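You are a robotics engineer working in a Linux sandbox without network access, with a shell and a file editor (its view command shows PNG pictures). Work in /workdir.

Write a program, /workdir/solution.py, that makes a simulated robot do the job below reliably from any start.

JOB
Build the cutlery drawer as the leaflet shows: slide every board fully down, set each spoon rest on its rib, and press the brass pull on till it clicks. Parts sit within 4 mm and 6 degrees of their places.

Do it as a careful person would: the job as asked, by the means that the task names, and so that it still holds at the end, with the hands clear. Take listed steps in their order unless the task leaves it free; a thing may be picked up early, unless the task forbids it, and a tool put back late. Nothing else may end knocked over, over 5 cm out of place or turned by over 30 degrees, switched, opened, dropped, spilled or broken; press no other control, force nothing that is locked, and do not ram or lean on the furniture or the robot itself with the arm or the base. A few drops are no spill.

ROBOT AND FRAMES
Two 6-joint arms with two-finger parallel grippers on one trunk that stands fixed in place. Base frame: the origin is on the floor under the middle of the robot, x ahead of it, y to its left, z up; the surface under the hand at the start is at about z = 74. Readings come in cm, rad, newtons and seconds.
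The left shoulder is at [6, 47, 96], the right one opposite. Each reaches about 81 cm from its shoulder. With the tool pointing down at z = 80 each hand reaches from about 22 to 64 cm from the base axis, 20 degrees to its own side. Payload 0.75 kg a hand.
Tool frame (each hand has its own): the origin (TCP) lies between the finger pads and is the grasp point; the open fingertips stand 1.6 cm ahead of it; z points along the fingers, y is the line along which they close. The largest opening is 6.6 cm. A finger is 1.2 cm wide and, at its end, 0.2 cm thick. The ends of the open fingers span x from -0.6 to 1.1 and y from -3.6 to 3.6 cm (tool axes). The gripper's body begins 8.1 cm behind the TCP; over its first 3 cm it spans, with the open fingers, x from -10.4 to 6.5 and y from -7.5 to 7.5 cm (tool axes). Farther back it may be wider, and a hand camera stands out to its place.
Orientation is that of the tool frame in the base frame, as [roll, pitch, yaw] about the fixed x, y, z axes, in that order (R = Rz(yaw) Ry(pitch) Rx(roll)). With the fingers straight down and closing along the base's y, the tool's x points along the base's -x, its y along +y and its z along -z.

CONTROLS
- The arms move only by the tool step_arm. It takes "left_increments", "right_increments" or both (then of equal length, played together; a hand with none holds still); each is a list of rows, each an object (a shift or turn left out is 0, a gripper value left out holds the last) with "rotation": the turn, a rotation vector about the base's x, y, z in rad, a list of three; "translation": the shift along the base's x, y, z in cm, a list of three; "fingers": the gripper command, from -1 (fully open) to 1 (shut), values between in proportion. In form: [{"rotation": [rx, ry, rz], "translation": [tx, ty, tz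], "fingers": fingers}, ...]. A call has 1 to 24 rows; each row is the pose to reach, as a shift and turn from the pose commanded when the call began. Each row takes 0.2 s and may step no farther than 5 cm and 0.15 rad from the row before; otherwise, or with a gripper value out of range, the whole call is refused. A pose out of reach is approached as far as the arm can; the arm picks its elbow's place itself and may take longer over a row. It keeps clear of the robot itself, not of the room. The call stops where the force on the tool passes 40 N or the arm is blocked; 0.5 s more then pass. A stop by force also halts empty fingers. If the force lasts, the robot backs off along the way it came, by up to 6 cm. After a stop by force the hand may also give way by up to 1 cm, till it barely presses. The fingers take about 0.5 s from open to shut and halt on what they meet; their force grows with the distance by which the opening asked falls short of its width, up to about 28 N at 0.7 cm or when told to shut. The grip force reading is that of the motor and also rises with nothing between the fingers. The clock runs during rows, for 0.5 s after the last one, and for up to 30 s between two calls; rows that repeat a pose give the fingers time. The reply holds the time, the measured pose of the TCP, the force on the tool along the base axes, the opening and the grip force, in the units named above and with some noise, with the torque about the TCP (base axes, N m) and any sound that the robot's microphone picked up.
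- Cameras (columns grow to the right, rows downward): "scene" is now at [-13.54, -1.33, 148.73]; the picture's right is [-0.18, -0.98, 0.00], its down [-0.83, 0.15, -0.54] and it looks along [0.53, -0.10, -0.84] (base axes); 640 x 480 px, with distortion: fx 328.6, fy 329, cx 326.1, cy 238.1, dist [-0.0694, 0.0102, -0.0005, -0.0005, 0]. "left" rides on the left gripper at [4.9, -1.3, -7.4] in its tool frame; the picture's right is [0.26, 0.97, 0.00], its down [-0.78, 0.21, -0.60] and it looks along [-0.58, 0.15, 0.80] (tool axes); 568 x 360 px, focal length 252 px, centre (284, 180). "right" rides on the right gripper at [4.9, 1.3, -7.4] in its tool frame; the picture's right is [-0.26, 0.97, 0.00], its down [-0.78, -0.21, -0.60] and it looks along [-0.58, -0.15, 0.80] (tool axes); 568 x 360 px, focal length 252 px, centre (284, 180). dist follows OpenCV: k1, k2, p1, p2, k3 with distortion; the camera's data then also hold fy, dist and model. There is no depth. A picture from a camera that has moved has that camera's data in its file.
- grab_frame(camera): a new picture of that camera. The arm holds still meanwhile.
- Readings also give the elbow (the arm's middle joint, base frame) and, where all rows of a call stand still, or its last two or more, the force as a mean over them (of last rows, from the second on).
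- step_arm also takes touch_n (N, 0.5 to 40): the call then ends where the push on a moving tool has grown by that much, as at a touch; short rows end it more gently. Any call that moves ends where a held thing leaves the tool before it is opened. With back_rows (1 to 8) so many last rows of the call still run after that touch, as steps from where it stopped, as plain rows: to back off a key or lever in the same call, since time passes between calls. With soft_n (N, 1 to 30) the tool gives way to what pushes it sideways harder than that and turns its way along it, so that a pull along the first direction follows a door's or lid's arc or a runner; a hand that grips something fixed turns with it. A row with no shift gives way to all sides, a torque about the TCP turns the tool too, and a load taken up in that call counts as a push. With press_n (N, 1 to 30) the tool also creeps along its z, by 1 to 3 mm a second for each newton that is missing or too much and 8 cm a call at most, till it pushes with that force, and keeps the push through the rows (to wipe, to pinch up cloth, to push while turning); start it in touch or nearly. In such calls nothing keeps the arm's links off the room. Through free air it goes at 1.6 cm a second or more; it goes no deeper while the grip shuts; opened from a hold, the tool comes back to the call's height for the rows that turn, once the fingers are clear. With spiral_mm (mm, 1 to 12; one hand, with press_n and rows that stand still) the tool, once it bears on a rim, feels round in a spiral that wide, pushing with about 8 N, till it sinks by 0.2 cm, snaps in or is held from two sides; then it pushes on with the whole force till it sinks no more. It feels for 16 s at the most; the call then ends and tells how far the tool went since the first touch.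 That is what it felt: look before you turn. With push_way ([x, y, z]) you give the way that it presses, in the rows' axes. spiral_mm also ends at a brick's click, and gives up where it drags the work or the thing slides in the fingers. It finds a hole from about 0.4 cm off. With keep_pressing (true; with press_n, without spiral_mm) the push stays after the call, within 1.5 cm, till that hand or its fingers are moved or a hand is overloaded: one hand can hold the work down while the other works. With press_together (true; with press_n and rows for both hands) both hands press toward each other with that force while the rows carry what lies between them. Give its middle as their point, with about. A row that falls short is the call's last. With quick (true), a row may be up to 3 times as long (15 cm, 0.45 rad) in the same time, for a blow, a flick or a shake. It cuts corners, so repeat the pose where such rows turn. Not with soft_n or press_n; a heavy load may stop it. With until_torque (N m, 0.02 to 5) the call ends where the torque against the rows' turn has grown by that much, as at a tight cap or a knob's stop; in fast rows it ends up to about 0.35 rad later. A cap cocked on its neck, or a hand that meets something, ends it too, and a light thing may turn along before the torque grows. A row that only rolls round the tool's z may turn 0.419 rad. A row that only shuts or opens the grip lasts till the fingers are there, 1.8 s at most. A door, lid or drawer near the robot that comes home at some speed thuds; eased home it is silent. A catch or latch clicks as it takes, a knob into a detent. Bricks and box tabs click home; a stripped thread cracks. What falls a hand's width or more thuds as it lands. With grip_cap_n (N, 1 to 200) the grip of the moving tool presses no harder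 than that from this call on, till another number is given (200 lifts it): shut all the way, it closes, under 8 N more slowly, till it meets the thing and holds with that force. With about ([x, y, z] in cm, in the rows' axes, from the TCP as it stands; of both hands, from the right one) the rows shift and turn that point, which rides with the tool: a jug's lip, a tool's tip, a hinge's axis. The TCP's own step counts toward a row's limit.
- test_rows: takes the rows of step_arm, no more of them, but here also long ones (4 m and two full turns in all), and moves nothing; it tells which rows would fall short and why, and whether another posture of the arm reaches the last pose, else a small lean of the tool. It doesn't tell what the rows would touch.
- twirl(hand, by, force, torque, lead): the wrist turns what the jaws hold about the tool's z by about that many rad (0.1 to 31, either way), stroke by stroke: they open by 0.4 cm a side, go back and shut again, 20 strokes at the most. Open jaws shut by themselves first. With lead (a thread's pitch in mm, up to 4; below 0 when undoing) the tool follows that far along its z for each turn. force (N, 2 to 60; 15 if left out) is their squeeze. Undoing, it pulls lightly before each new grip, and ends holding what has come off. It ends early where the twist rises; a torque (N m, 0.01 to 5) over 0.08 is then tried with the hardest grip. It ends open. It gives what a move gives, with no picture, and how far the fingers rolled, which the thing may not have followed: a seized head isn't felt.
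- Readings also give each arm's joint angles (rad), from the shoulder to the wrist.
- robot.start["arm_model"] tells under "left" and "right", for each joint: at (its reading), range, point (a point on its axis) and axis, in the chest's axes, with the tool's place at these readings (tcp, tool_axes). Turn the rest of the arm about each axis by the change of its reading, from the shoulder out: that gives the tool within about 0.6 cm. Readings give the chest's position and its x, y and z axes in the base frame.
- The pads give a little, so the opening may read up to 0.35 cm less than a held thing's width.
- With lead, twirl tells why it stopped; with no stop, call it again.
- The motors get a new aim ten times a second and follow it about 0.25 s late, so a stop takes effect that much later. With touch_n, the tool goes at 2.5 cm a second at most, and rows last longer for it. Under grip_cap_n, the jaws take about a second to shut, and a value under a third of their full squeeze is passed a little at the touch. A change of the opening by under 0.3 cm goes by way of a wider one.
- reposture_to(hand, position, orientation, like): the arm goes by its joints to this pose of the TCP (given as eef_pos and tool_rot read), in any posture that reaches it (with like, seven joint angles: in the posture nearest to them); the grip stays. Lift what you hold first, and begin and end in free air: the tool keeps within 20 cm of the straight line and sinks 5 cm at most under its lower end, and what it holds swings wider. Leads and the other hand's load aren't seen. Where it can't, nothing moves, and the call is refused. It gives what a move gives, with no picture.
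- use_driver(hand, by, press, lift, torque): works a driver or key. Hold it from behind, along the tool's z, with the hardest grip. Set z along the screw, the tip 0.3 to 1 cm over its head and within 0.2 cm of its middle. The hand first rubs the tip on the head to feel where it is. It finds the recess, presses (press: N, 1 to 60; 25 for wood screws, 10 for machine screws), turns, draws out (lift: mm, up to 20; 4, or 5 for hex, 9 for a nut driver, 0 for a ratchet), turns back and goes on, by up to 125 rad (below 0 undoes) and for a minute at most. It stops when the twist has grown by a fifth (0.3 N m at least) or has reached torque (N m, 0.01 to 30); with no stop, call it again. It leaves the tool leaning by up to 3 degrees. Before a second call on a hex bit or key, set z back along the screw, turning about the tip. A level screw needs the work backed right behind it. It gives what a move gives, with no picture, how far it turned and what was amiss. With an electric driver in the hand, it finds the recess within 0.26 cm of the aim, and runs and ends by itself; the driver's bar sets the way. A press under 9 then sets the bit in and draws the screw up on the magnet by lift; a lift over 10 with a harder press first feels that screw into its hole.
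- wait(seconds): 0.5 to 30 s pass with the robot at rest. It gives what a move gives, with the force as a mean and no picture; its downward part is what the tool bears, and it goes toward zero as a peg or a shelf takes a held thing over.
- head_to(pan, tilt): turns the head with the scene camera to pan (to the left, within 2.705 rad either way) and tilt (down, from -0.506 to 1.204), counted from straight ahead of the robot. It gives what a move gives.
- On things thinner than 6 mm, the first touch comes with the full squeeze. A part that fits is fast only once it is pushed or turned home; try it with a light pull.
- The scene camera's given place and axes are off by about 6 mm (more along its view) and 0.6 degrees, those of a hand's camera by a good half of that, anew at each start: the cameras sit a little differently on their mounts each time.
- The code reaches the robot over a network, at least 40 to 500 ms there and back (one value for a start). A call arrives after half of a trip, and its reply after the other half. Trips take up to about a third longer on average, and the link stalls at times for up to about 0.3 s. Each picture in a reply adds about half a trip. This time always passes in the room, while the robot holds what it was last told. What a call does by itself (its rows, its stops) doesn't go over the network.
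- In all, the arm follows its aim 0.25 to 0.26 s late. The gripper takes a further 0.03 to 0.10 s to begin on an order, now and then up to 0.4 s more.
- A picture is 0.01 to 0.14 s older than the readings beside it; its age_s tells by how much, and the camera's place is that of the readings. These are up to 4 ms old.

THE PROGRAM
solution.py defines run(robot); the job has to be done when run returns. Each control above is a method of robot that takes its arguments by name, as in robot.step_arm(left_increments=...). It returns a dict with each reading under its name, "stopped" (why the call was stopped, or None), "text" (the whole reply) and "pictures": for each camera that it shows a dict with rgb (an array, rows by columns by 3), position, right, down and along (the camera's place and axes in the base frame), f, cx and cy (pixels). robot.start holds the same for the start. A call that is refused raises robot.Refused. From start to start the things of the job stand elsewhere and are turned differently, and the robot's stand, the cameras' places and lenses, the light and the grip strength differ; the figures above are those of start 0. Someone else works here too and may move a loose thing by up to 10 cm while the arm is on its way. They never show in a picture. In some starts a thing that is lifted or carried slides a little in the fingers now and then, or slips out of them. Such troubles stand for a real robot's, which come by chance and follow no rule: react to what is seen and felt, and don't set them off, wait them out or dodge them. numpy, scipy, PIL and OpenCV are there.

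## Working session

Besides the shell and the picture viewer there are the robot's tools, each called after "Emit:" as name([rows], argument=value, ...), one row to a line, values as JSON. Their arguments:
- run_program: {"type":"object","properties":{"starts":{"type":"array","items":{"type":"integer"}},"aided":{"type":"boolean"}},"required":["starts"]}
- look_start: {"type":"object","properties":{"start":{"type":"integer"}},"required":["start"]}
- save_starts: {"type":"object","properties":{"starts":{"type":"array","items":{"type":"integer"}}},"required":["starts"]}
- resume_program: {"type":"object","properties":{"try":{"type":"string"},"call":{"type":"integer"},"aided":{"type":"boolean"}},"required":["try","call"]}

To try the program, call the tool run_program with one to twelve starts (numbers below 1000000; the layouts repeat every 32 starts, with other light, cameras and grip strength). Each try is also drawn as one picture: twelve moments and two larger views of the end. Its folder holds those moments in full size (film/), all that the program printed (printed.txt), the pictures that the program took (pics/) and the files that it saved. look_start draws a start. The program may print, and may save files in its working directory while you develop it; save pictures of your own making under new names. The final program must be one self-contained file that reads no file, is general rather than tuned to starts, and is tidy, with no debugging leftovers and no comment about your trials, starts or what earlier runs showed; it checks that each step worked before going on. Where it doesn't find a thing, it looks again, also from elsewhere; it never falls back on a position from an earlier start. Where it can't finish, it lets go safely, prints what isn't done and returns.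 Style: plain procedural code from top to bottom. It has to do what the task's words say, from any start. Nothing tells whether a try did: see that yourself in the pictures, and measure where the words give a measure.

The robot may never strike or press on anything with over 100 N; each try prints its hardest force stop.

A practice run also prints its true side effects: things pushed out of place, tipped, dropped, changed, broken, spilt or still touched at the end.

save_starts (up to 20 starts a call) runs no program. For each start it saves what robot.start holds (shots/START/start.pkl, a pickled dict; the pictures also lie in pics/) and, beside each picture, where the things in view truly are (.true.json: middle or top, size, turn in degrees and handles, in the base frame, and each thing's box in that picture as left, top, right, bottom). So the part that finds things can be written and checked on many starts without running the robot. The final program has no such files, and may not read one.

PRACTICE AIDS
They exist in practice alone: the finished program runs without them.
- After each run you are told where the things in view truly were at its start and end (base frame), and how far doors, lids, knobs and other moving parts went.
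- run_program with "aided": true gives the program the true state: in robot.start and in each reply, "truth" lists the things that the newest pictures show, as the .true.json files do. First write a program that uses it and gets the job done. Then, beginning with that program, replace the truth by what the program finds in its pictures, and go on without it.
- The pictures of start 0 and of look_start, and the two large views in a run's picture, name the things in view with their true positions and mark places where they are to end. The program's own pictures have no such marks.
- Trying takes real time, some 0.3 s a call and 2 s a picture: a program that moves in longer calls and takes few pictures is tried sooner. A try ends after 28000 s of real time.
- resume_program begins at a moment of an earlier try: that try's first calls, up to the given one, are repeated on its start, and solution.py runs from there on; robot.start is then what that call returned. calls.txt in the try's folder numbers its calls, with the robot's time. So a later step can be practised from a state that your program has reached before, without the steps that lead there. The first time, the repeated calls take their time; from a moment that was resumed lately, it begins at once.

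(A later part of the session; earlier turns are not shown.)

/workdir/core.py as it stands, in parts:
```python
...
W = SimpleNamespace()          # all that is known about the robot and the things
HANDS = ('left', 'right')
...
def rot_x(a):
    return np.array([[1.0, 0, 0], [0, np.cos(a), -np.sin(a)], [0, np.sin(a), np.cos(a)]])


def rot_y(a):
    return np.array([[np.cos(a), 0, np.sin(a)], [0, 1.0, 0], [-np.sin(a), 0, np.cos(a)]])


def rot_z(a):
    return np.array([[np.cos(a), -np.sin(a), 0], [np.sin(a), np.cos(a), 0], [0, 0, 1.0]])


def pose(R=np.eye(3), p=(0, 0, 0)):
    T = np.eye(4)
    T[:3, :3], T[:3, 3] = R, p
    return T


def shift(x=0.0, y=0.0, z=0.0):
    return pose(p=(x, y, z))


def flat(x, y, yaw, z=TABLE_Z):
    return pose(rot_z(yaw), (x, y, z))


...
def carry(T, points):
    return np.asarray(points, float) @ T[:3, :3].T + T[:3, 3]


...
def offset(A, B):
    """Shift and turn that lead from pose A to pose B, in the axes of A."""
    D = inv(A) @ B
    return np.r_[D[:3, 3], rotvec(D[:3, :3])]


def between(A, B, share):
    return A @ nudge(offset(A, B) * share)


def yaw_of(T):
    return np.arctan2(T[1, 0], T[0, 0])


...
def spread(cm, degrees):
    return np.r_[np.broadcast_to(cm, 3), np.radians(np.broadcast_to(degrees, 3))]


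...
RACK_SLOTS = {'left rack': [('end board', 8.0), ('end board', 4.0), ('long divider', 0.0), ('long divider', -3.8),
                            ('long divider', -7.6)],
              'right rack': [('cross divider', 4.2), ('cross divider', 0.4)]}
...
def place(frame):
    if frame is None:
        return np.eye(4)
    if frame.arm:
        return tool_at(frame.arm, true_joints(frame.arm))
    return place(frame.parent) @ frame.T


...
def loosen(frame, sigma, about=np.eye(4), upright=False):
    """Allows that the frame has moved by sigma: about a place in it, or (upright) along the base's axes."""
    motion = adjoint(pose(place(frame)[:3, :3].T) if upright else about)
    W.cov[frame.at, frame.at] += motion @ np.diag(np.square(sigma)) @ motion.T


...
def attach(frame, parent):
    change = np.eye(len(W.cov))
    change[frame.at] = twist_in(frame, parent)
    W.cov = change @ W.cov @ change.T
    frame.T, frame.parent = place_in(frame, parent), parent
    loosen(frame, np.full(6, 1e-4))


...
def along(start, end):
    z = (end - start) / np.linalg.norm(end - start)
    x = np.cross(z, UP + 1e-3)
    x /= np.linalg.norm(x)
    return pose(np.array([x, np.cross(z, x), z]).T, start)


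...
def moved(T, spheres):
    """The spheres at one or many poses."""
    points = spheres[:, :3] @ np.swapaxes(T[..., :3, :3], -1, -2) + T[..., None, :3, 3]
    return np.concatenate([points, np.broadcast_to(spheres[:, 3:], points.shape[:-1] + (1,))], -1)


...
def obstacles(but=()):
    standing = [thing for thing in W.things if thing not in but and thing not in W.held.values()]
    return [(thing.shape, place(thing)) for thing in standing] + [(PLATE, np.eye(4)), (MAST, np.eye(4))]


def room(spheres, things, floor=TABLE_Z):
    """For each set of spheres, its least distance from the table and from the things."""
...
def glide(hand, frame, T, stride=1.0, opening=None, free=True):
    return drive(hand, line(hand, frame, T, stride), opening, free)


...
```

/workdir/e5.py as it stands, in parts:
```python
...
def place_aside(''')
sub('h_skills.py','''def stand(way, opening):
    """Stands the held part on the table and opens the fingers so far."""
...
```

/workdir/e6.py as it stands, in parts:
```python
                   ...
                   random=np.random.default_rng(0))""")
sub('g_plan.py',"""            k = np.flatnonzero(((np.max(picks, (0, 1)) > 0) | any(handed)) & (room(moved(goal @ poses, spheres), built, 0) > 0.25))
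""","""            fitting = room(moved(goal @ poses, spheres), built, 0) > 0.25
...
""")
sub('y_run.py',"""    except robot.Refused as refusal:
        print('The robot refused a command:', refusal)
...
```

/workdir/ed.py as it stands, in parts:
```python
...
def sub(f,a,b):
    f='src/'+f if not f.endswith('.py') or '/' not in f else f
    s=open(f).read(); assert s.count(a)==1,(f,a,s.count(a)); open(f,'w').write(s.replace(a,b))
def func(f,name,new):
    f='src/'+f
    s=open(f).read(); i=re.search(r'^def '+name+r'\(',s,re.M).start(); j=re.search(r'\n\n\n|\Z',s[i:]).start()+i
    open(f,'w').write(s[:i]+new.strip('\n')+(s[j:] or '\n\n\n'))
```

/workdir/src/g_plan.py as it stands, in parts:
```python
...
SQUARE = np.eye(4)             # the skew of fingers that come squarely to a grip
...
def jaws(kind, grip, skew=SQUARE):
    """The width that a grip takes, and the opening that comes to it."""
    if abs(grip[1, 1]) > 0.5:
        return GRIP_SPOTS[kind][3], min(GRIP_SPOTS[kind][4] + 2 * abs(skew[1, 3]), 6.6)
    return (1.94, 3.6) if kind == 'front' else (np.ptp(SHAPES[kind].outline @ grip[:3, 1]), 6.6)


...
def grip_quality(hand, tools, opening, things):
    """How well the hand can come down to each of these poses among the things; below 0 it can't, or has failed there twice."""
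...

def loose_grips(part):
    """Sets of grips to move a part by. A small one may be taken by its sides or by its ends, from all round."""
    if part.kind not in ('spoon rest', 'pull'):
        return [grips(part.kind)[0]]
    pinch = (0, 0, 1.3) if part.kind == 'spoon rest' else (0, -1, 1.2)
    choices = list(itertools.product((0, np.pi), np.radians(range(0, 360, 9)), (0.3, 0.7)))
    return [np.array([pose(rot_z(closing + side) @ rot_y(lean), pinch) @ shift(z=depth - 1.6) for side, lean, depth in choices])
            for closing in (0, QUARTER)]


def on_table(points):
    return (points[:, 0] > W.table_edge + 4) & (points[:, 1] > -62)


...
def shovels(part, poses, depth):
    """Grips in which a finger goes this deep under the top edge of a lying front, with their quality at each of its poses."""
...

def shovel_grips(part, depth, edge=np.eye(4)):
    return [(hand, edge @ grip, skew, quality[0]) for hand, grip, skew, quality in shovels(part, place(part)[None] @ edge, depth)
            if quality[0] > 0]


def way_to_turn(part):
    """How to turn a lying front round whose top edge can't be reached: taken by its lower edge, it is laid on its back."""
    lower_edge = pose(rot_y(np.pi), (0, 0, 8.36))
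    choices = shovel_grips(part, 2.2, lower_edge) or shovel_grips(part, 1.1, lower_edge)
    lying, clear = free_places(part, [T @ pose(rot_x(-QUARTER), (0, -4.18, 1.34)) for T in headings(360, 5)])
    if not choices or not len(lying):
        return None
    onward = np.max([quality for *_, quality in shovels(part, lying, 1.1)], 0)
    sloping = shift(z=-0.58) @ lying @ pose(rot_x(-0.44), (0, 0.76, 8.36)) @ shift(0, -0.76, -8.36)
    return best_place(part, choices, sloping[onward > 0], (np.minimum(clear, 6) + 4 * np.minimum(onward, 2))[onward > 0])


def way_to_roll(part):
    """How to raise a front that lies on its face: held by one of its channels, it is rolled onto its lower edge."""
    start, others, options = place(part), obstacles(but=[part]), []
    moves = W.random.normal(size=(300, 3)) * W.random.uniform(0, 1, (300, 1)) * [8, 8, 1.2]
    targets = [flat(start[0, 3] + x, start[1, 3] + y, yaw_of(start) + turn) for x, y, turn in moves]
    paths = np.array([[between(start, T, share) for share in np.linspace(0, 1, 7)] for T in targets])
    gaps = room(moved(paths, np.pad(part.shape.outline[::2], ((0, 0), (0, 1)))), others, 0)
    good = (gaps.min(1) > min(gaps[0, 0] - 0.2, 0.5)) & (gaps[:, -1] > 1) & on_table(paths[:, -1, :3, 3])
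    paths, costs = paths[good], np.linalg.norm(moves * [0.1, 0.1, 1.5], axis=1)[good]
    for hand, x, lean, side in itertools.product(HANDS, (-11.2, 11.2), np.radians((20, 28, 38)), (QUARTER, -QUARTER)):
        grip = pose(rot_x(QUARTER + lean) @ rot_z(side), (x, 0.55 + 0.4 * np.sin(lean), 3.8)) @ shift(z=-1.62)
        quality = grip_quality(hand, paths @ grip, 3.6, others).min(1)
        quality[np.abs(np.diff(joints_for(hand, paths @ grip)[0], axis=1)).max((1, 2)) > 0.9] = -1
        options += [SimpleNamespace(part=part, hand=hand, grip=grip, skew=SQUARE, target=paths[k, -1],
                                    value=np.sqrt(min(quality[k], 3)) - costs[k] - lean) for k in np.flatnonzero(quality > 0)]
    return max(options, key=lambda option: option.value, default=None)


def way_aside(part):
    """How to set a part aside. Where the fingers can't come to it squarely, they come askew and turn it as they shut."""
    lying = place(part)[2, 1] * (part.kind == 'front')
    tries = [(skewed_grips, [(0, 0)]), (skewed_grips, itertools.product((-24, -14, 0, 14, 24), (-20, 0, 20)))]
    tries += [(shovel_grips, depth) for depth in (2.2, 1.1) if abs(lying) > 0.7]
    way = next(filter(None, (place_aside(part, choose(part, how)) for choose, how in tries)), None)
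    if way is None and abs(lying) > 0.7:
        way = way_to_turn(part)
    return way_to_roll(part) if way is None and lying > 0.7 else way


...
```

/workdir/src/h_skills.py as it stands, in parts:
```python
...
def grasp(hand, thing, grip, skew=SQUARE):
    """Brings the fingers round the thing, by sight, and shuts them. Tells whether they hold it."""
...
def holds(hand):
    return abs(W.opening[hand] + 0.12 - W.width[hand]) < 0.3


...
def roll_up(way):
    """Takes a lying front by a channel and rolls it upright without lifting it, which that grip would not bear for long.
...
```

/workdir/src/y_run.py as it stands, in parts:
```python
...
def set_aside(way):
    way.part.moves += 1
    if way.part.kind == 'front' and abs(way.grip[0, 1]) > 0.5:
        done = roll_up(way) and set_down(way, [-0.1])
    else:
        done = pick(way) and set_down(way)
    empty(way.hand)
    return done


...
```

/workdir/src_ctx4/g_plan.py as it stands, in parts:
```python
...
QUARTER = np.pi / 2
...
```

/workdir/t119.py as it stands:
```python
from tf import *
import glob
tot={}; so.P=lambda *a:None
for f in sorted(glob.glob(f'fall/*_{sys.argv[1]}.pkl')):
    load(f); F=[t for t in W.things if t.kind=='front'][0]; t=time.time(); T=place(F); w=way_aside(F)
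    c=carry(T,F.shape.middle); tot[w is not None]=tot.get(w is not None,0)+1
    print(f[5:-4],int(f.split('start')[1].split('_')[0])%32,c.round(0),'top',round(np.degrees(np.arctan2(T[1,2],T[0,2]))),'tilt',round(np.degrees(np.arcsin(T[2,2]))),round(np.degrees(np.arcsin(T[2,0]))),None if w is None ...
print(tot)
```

View /workdir/v/a.png

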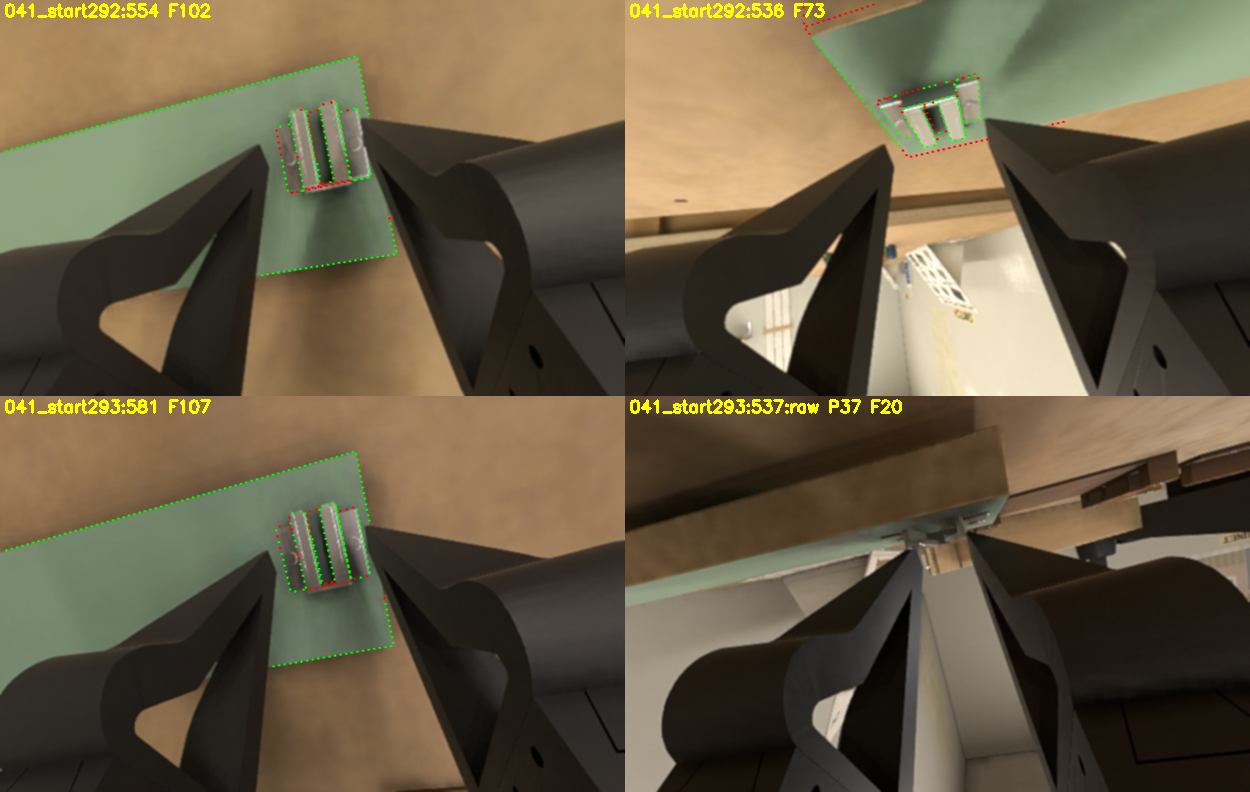

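```bash
cd /workdir && python - <<'E'
from ed import *
func('g_plan.py','way_to_roll','''def way_to_prop(part):
    """How to get a gap under a front that lies on its face: held by a channel, that end is dragged onto a rack."""
    start, others, outline, options = place(part), obstacles(but=[part]), np.pad(part.shape.outline, ((0, 0), (0, 1))), []
    rails = np.vstack([carry(place(rack), rack.shape.outline[rack.shape.outline[:, 2] == 2])
                       for rack in W.things if rack.kind in RACK_SLOTS])
    for end in (-1, 1):
        carried, propped = [pose(rot_z(end * slope), (-13.4 * end, -0.76, 0)) @ shift(13.4 * end, 0.76) for slope in (0.14, 0.09)]
        lying = np.array([flat(x, y, yaw_of(start) + 0.7 * W.random.normal()) @ pose(rot_x(QUARTER), (-9 * end, 4.18, 0.76))
                          for x, y, _ in np.tile(rails, (5, 1))])
        lying = lying[(room(moved(lying @ propped, outline), others, 0) > -0.35) & on_table(lying @ shift(-8 * end, 0, 4))]
        costs = np.array([np.linalg.norm(offset(start, T) * [1, 1, 1, 12, 12, 12]) / 10 for T in lying])
        for T, cost in zip(lying[np.argsort(costs)[:40]], np.sort(costs)):
            path = np.array([between(start, T, share) @ carried for share in np.linspace(0, 1, 9)])
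            gaps = room(moved(path, outline), others, 0)
            if gaps.min() < min(gaps[0] - 0.1, 0.2):
                continue
            onward = np.max([quality for *_, quality in shovels(part, T @ propped @ EDGES, 2.2)], 0) - [0, 0.01]
            for hand, lean, side in itertools.product(HANDS, (-0.3, 0, 0.3), (QUARTER, -QUARTER)):
                grip = pose(rot_x(QUARTER + lean) @ rot_z(side), (11.2 * end, 0.6 + 0.4 * abs(lean), 4)) @ shift(z=-1.62)
                quality = min(grip_quality(hand, np.r_[start[None], path[::2]] @ grip, 3, others).min(), onward.max())
                value = np.sqrt(np.clip(quality, 0, 3)) - cost - 3 * abs(lean) + (onward[0] > 0.5)
                options += [SimpleNamespace(part=part, hand=hand, grip=grip, skew=SQUARE, path=path[[0, -1]],
                                            target=T @ propped, value=value)] * int(quality > 0)
    return max(options, key=lambda option: option.value, default=None)
''')
sub('g_plan.py',"return way_to_roll(part) if","return way_to_prop(part) if")
sub('g_plan.py',"""    lower_edge = pose(rot_y(np.pi), (0, 0, 8.36))
    choices = shovel_grips(part, 2.2, lower_edge) or shovel_grips(part, 1.1, lower_edge)
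""","""    choices = shovel_grips(part, 2.2, EDGES[1]) or shovel_grips(part, 1.1, EDGES[1])
""")
sub('g_plan.py',"def shovel_grips(part, depth, edge=np.eye(4)):","def shovel_grips(part, depth, edge=EDGES[0]):")
sub('g_plan.py',"""def loose_grips(part):""","""EDGES = np.array([np.eye(4), pose(rot_y(np.pi), (0, 0, 8.36))])        # take a grip on the front to its top or lower edge


def loose_grips(part):""")
func('g_plan.py','on_table','''def on_table(poses):
    return (poses[:, 0, 3] > W.table_edge + 4) & (poses[:, 1, 3] > -62)
''')
sub('g_plan.py',"(1.94, 3.6) if kind","(1.94, 3.0) if kind")
func('h_skills.py','roll_up','''def drag_end(way):
    """Takes a lying front by a channel, raises that end and drags it along. That grip would not bear all its weight."""
    hand, part = way.hand, way.part
    if not grasp(hand, part, way.grip):
        return False
    part.guess, W.held[hand] = place(part), part
    attach(part, W.hand[hand])
    dragged = all(glide(hand, part, T, 0.8, free=False) and holds(hand) for T in way.path)
    loosen(part, spread(0.2, (4, 4, 4)), way.grip @ shift(z=1.35))
    return dragged
''')
sub('y_run.py',"roll_up(way) and","drag_end(way) and")
E
grep -n "on_table" src/*.py | cut -c1-80; ./mk.sh; export OMP_NUM_THREADS=1;  python t119.py d 2>&1 | sed 's/np.float64//; s/array//g; s/  */ /g; s/_start//' | grep -v "(1.0)"
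```

```text
src/g_plan.py:190:def on_table(poses):
src/g_plan.py:273:        lying = lying[(room(moved(lying @ propped, outline), o
032106_d 10 [ 42. -43. 76.] top -88 tilt -19 0 ('r', ([-3., 0., 1.]), 16, (-0.4), ([ 43., -58.])) 3s
032115_d 19 [ 51. -45. 76.] top -87 tilt -14 0 ('r', ([3., 0., 1.]), 24, (-0.4), ([ 52., -56.])) 2s
032121_d 25 [ 30. -52. 75.] top 55 tilt 0 0 ('r', ([-11., 2., 4.]), 0, (0.0), ([ 35., -50.])) 17s
03298_d 2 [ 61. -42. 75.] top -172 tilt 0 0 None 4s
03299_d 3 [ 69. -44. 75.] top -5 tilt 0 0 ('r', ([-11., 2., 4.]), 0, (0.0), ([ 58., -39.])) 9s
033134_d 6 [ 41. -48. 75.] top -103 tilt 0 0 ('r', ([-11., 2., 4.]), 0, (0.0), ([ 45., -42.])) 8s
033140_d 12 [ 39. -58. 75.] top -86 tilt 0 0 ('r', ([11., 2., 4.]), 0, (0.0), ([ 39., -44.])) 10s
033149_d 21 [ 45. -42. 77.] top -90 tilt -18 -1 ('r', ([0., 0., 1.]), 16, (-0.4), ([ 40., -59.])) 3s
033157_d 29 [ 42. -47. 75.] top -80 tilt 0 0 ('r', ([11., 2., 4.]), 0, (0.0), ([ 38., -41.])) 8s
034176_d 16 [ 24. -55. 75.] top -158 tilt 0 0 ('r', ([11., 2., 4.]), 0, (0.0), ([ 40., -32.])) 16s
034180_d 20 [ 44. -43. 77.] top -95 tilt -16 -1 ('r', ([-3., 0., 1.]), 16, (-0.4), ([ 56., -60.])) 2s
034183_d 23 [ 45. -48. 75.] top -86 tilt 0 0 ('r', ([-11., 2., 4.]), 0, (0.0), ([ 45., -41.])) 10s
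038203_d 11 [ 34. -41. 77.] top -117 tilt -18 1 ('r', ([-3., 0., 1.]), 16, (-0.4), ([ 52., -58.])) 2s
038208_d 16 [ 32. -59. 75.] top -157 tilt 0 0 ('r', ([-11., 2., 4.]), 0, (0.0), ([ 45., -49.])) 4s
038211_d 19 [ 52. -43. 77.] top -95 tilt -20 0 ('r', ([0., 0., 1.]), 16, (-0.4), ([ 51., -52.])) 2s
038217_d 25 [ 47. -43. 77.] top -84 tilt -17 1 ('r', ([-3., 0., 1.]), 16, (-0.4), ([ 45., -53.])) 2s
{True: 36, False: 1}
```

```bash
cd /workdir; ls; wc -l src/*.py; cat mk.sh; cat exp_fall.py
```

```text
__pycache__
an.py
bd.py
cal.json
cal.pkl
cal.py
cal2.json
cal2.py
cal2_out.json
calf.py
core.py
d39.pkl
dr.py
dr2.py
drag.npy
e1.py
e2.py
e3.py
e4.py
e5.py
e6.py
ed.py
ev.sh
ex.py
exp.py
exp_drop.py
exp_fall.py
exp_front.py
fall
final_a.py
fk.py
fl.sh
geo.py
kin.py
lay.py
leaflets.pkl
lk.py
mk.sh
mont.py
o1.txt
o2.txt
pics
plot.py
runs
s0.txt
s1.txt
sh.sh
shots
sim.py
simrun
solution.py
src
src_ctx10
src_ctx11
src_ctx12a
src_ctx12b
src_ctx13a
src_ctx4
src_ctx5
src_ctx6
src_ctx7
src_ctx8
src_ctx9
src_ctx9b
start0
t1.py
t10.py
t100.py
t101.py
t102.py
t103.py
t104.py
t105.py
t106.py
t11.py
t110.py
t111.py
t112.py
t113.py
t114.py
t115.py
t116.py
t117.py
t118.py
t119.py
t12.py
t120.py
t121.py
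t13.py
t14.py
t2.py
t3.py
t4.py
t5.py
t6.py
t7.py
t8.py
t9.py
t90.py
t91.py
t92.py
t93.py
t94.py
t95.py
t96.py
t97.py
t98.py
t99.py
tf.py
tf2.py
tf3.py
tf4.py
tf5.py
top.txt
v
vis.py
   175 src/a_geometry.py
   160 src/b_shapes.py
   143 src/c_estimate.py
   291 src/d_vision.py
   116 src/dev.py
   104 src/e_track.py
   193 src/e_yfind.py
   244 src/f_motion.py
   449 src/g_plan.py
   246 src/h_skills.py
   328 src/i_seat.py
   176 src/j_survey.py
   149 src/y_run.py
  2774 total
#!/bin/sh
cd /workdir; cat src/[a-y]_*.py > core.py
if [ "$1" = final ]; then cp core.py solution.py; else cat core.py src/dev.py exp.py $1 > solution.py; fi


def part_state(tag,F):
    t=true_of(F)
    P('PART',tag,F.kind,'est',carry(place(F),F.shape.middle).round(1),'up',place(F)[2,:3].round(2),'top',round(np.degrees(np.arctan2(place(F)[1,2],place(F)[0,2]))),F.sure,F in W.things,'true',t and (t['centre'],t['tilt']))
_take_up=take_up
def take_up(way):
    if way.part.kind!='front': return _take_up(way)
    P('  shut',W.opening[way.hand],'grip',way.grip[:3,3].round(1),'skew',round(np.degrees(np.arccos(min(way.skew[2,2],1)))))
    r=_take_up(way); P('  taken',r,W.opening[way.hand],mm(offset(way.grip,inv(way.part.T))),way.part.share); return r
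class Enough(Exception): pass
_bring=bring
def bring(way):
    h,part=way.hand,way.part
    if part.kind!='front': return _bring(way)
    if W.drops==0: W.t1=time.time()
    P('GOT',part.kind,W.drops,mm(offset(way.grip,inv(part.T))),'real',int(time.time()-W.t0))
    if W.drops>=3 or time.time()-W.t1>1100: raise Enough()
    W.setbacks=-1; W.dropped=part; mode=(start_number()//32+W.drops)%3; W.drops+=1
    if mode==2:
        T=place(W.shell)@way.goal@shift(z=8)@inv(part.T); corners=route(h,above(h,T,4))
        path=paced(h,corners,0.75) if corners is not None else np.array([true_joints(h)]*20)
        n=min(W.random.integers(2,7),len(path)-3)
        drive(h,path[:n])
        send(h,[tool_at(h,q-W.arm[h].T+W.friction[h][:,0]) for q in path[n:n+3]],W.width[h]+0.8)
    else:
        face=(-1,1)[mode]
        glide(h,part,shift(z=2.2)@part.guess@pose(rot_z(W.random.normal()*0.15)@rot_x(face*0.38)))
        set_fingers(h,5); glide(h,W.hand[h],place(W.hand[h])@shift(z=-4))
    set_fingers(h,0)
    P('DROP',mode,part.kind,carry(place(part),part.shape.middle).round(1))
    return False
_take_stock=take_stock
def take_stock():
    _take_stock()
    if getattr(W,'dropped',None):
        part_state('stock',W.dropped); W.stocks+=1; save(f'k{W.stocks}')
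        if time.time()-W.t1>1700: raise Enough()
GUIDES.clear(); _oj=open_jobs
def open_jobs(): return [j for j in _oj() if j[0] not in ('end board','long divider')]
def run(robot):
    try:
        begin(robot); W.drops,W.dropped,W.stocks=0,None,0; survey()
        try: build(); P('GAVE UP')
        except Enough: pass
    except Exception: P('CRASH',traceback.format_exc()); save('crash')
```

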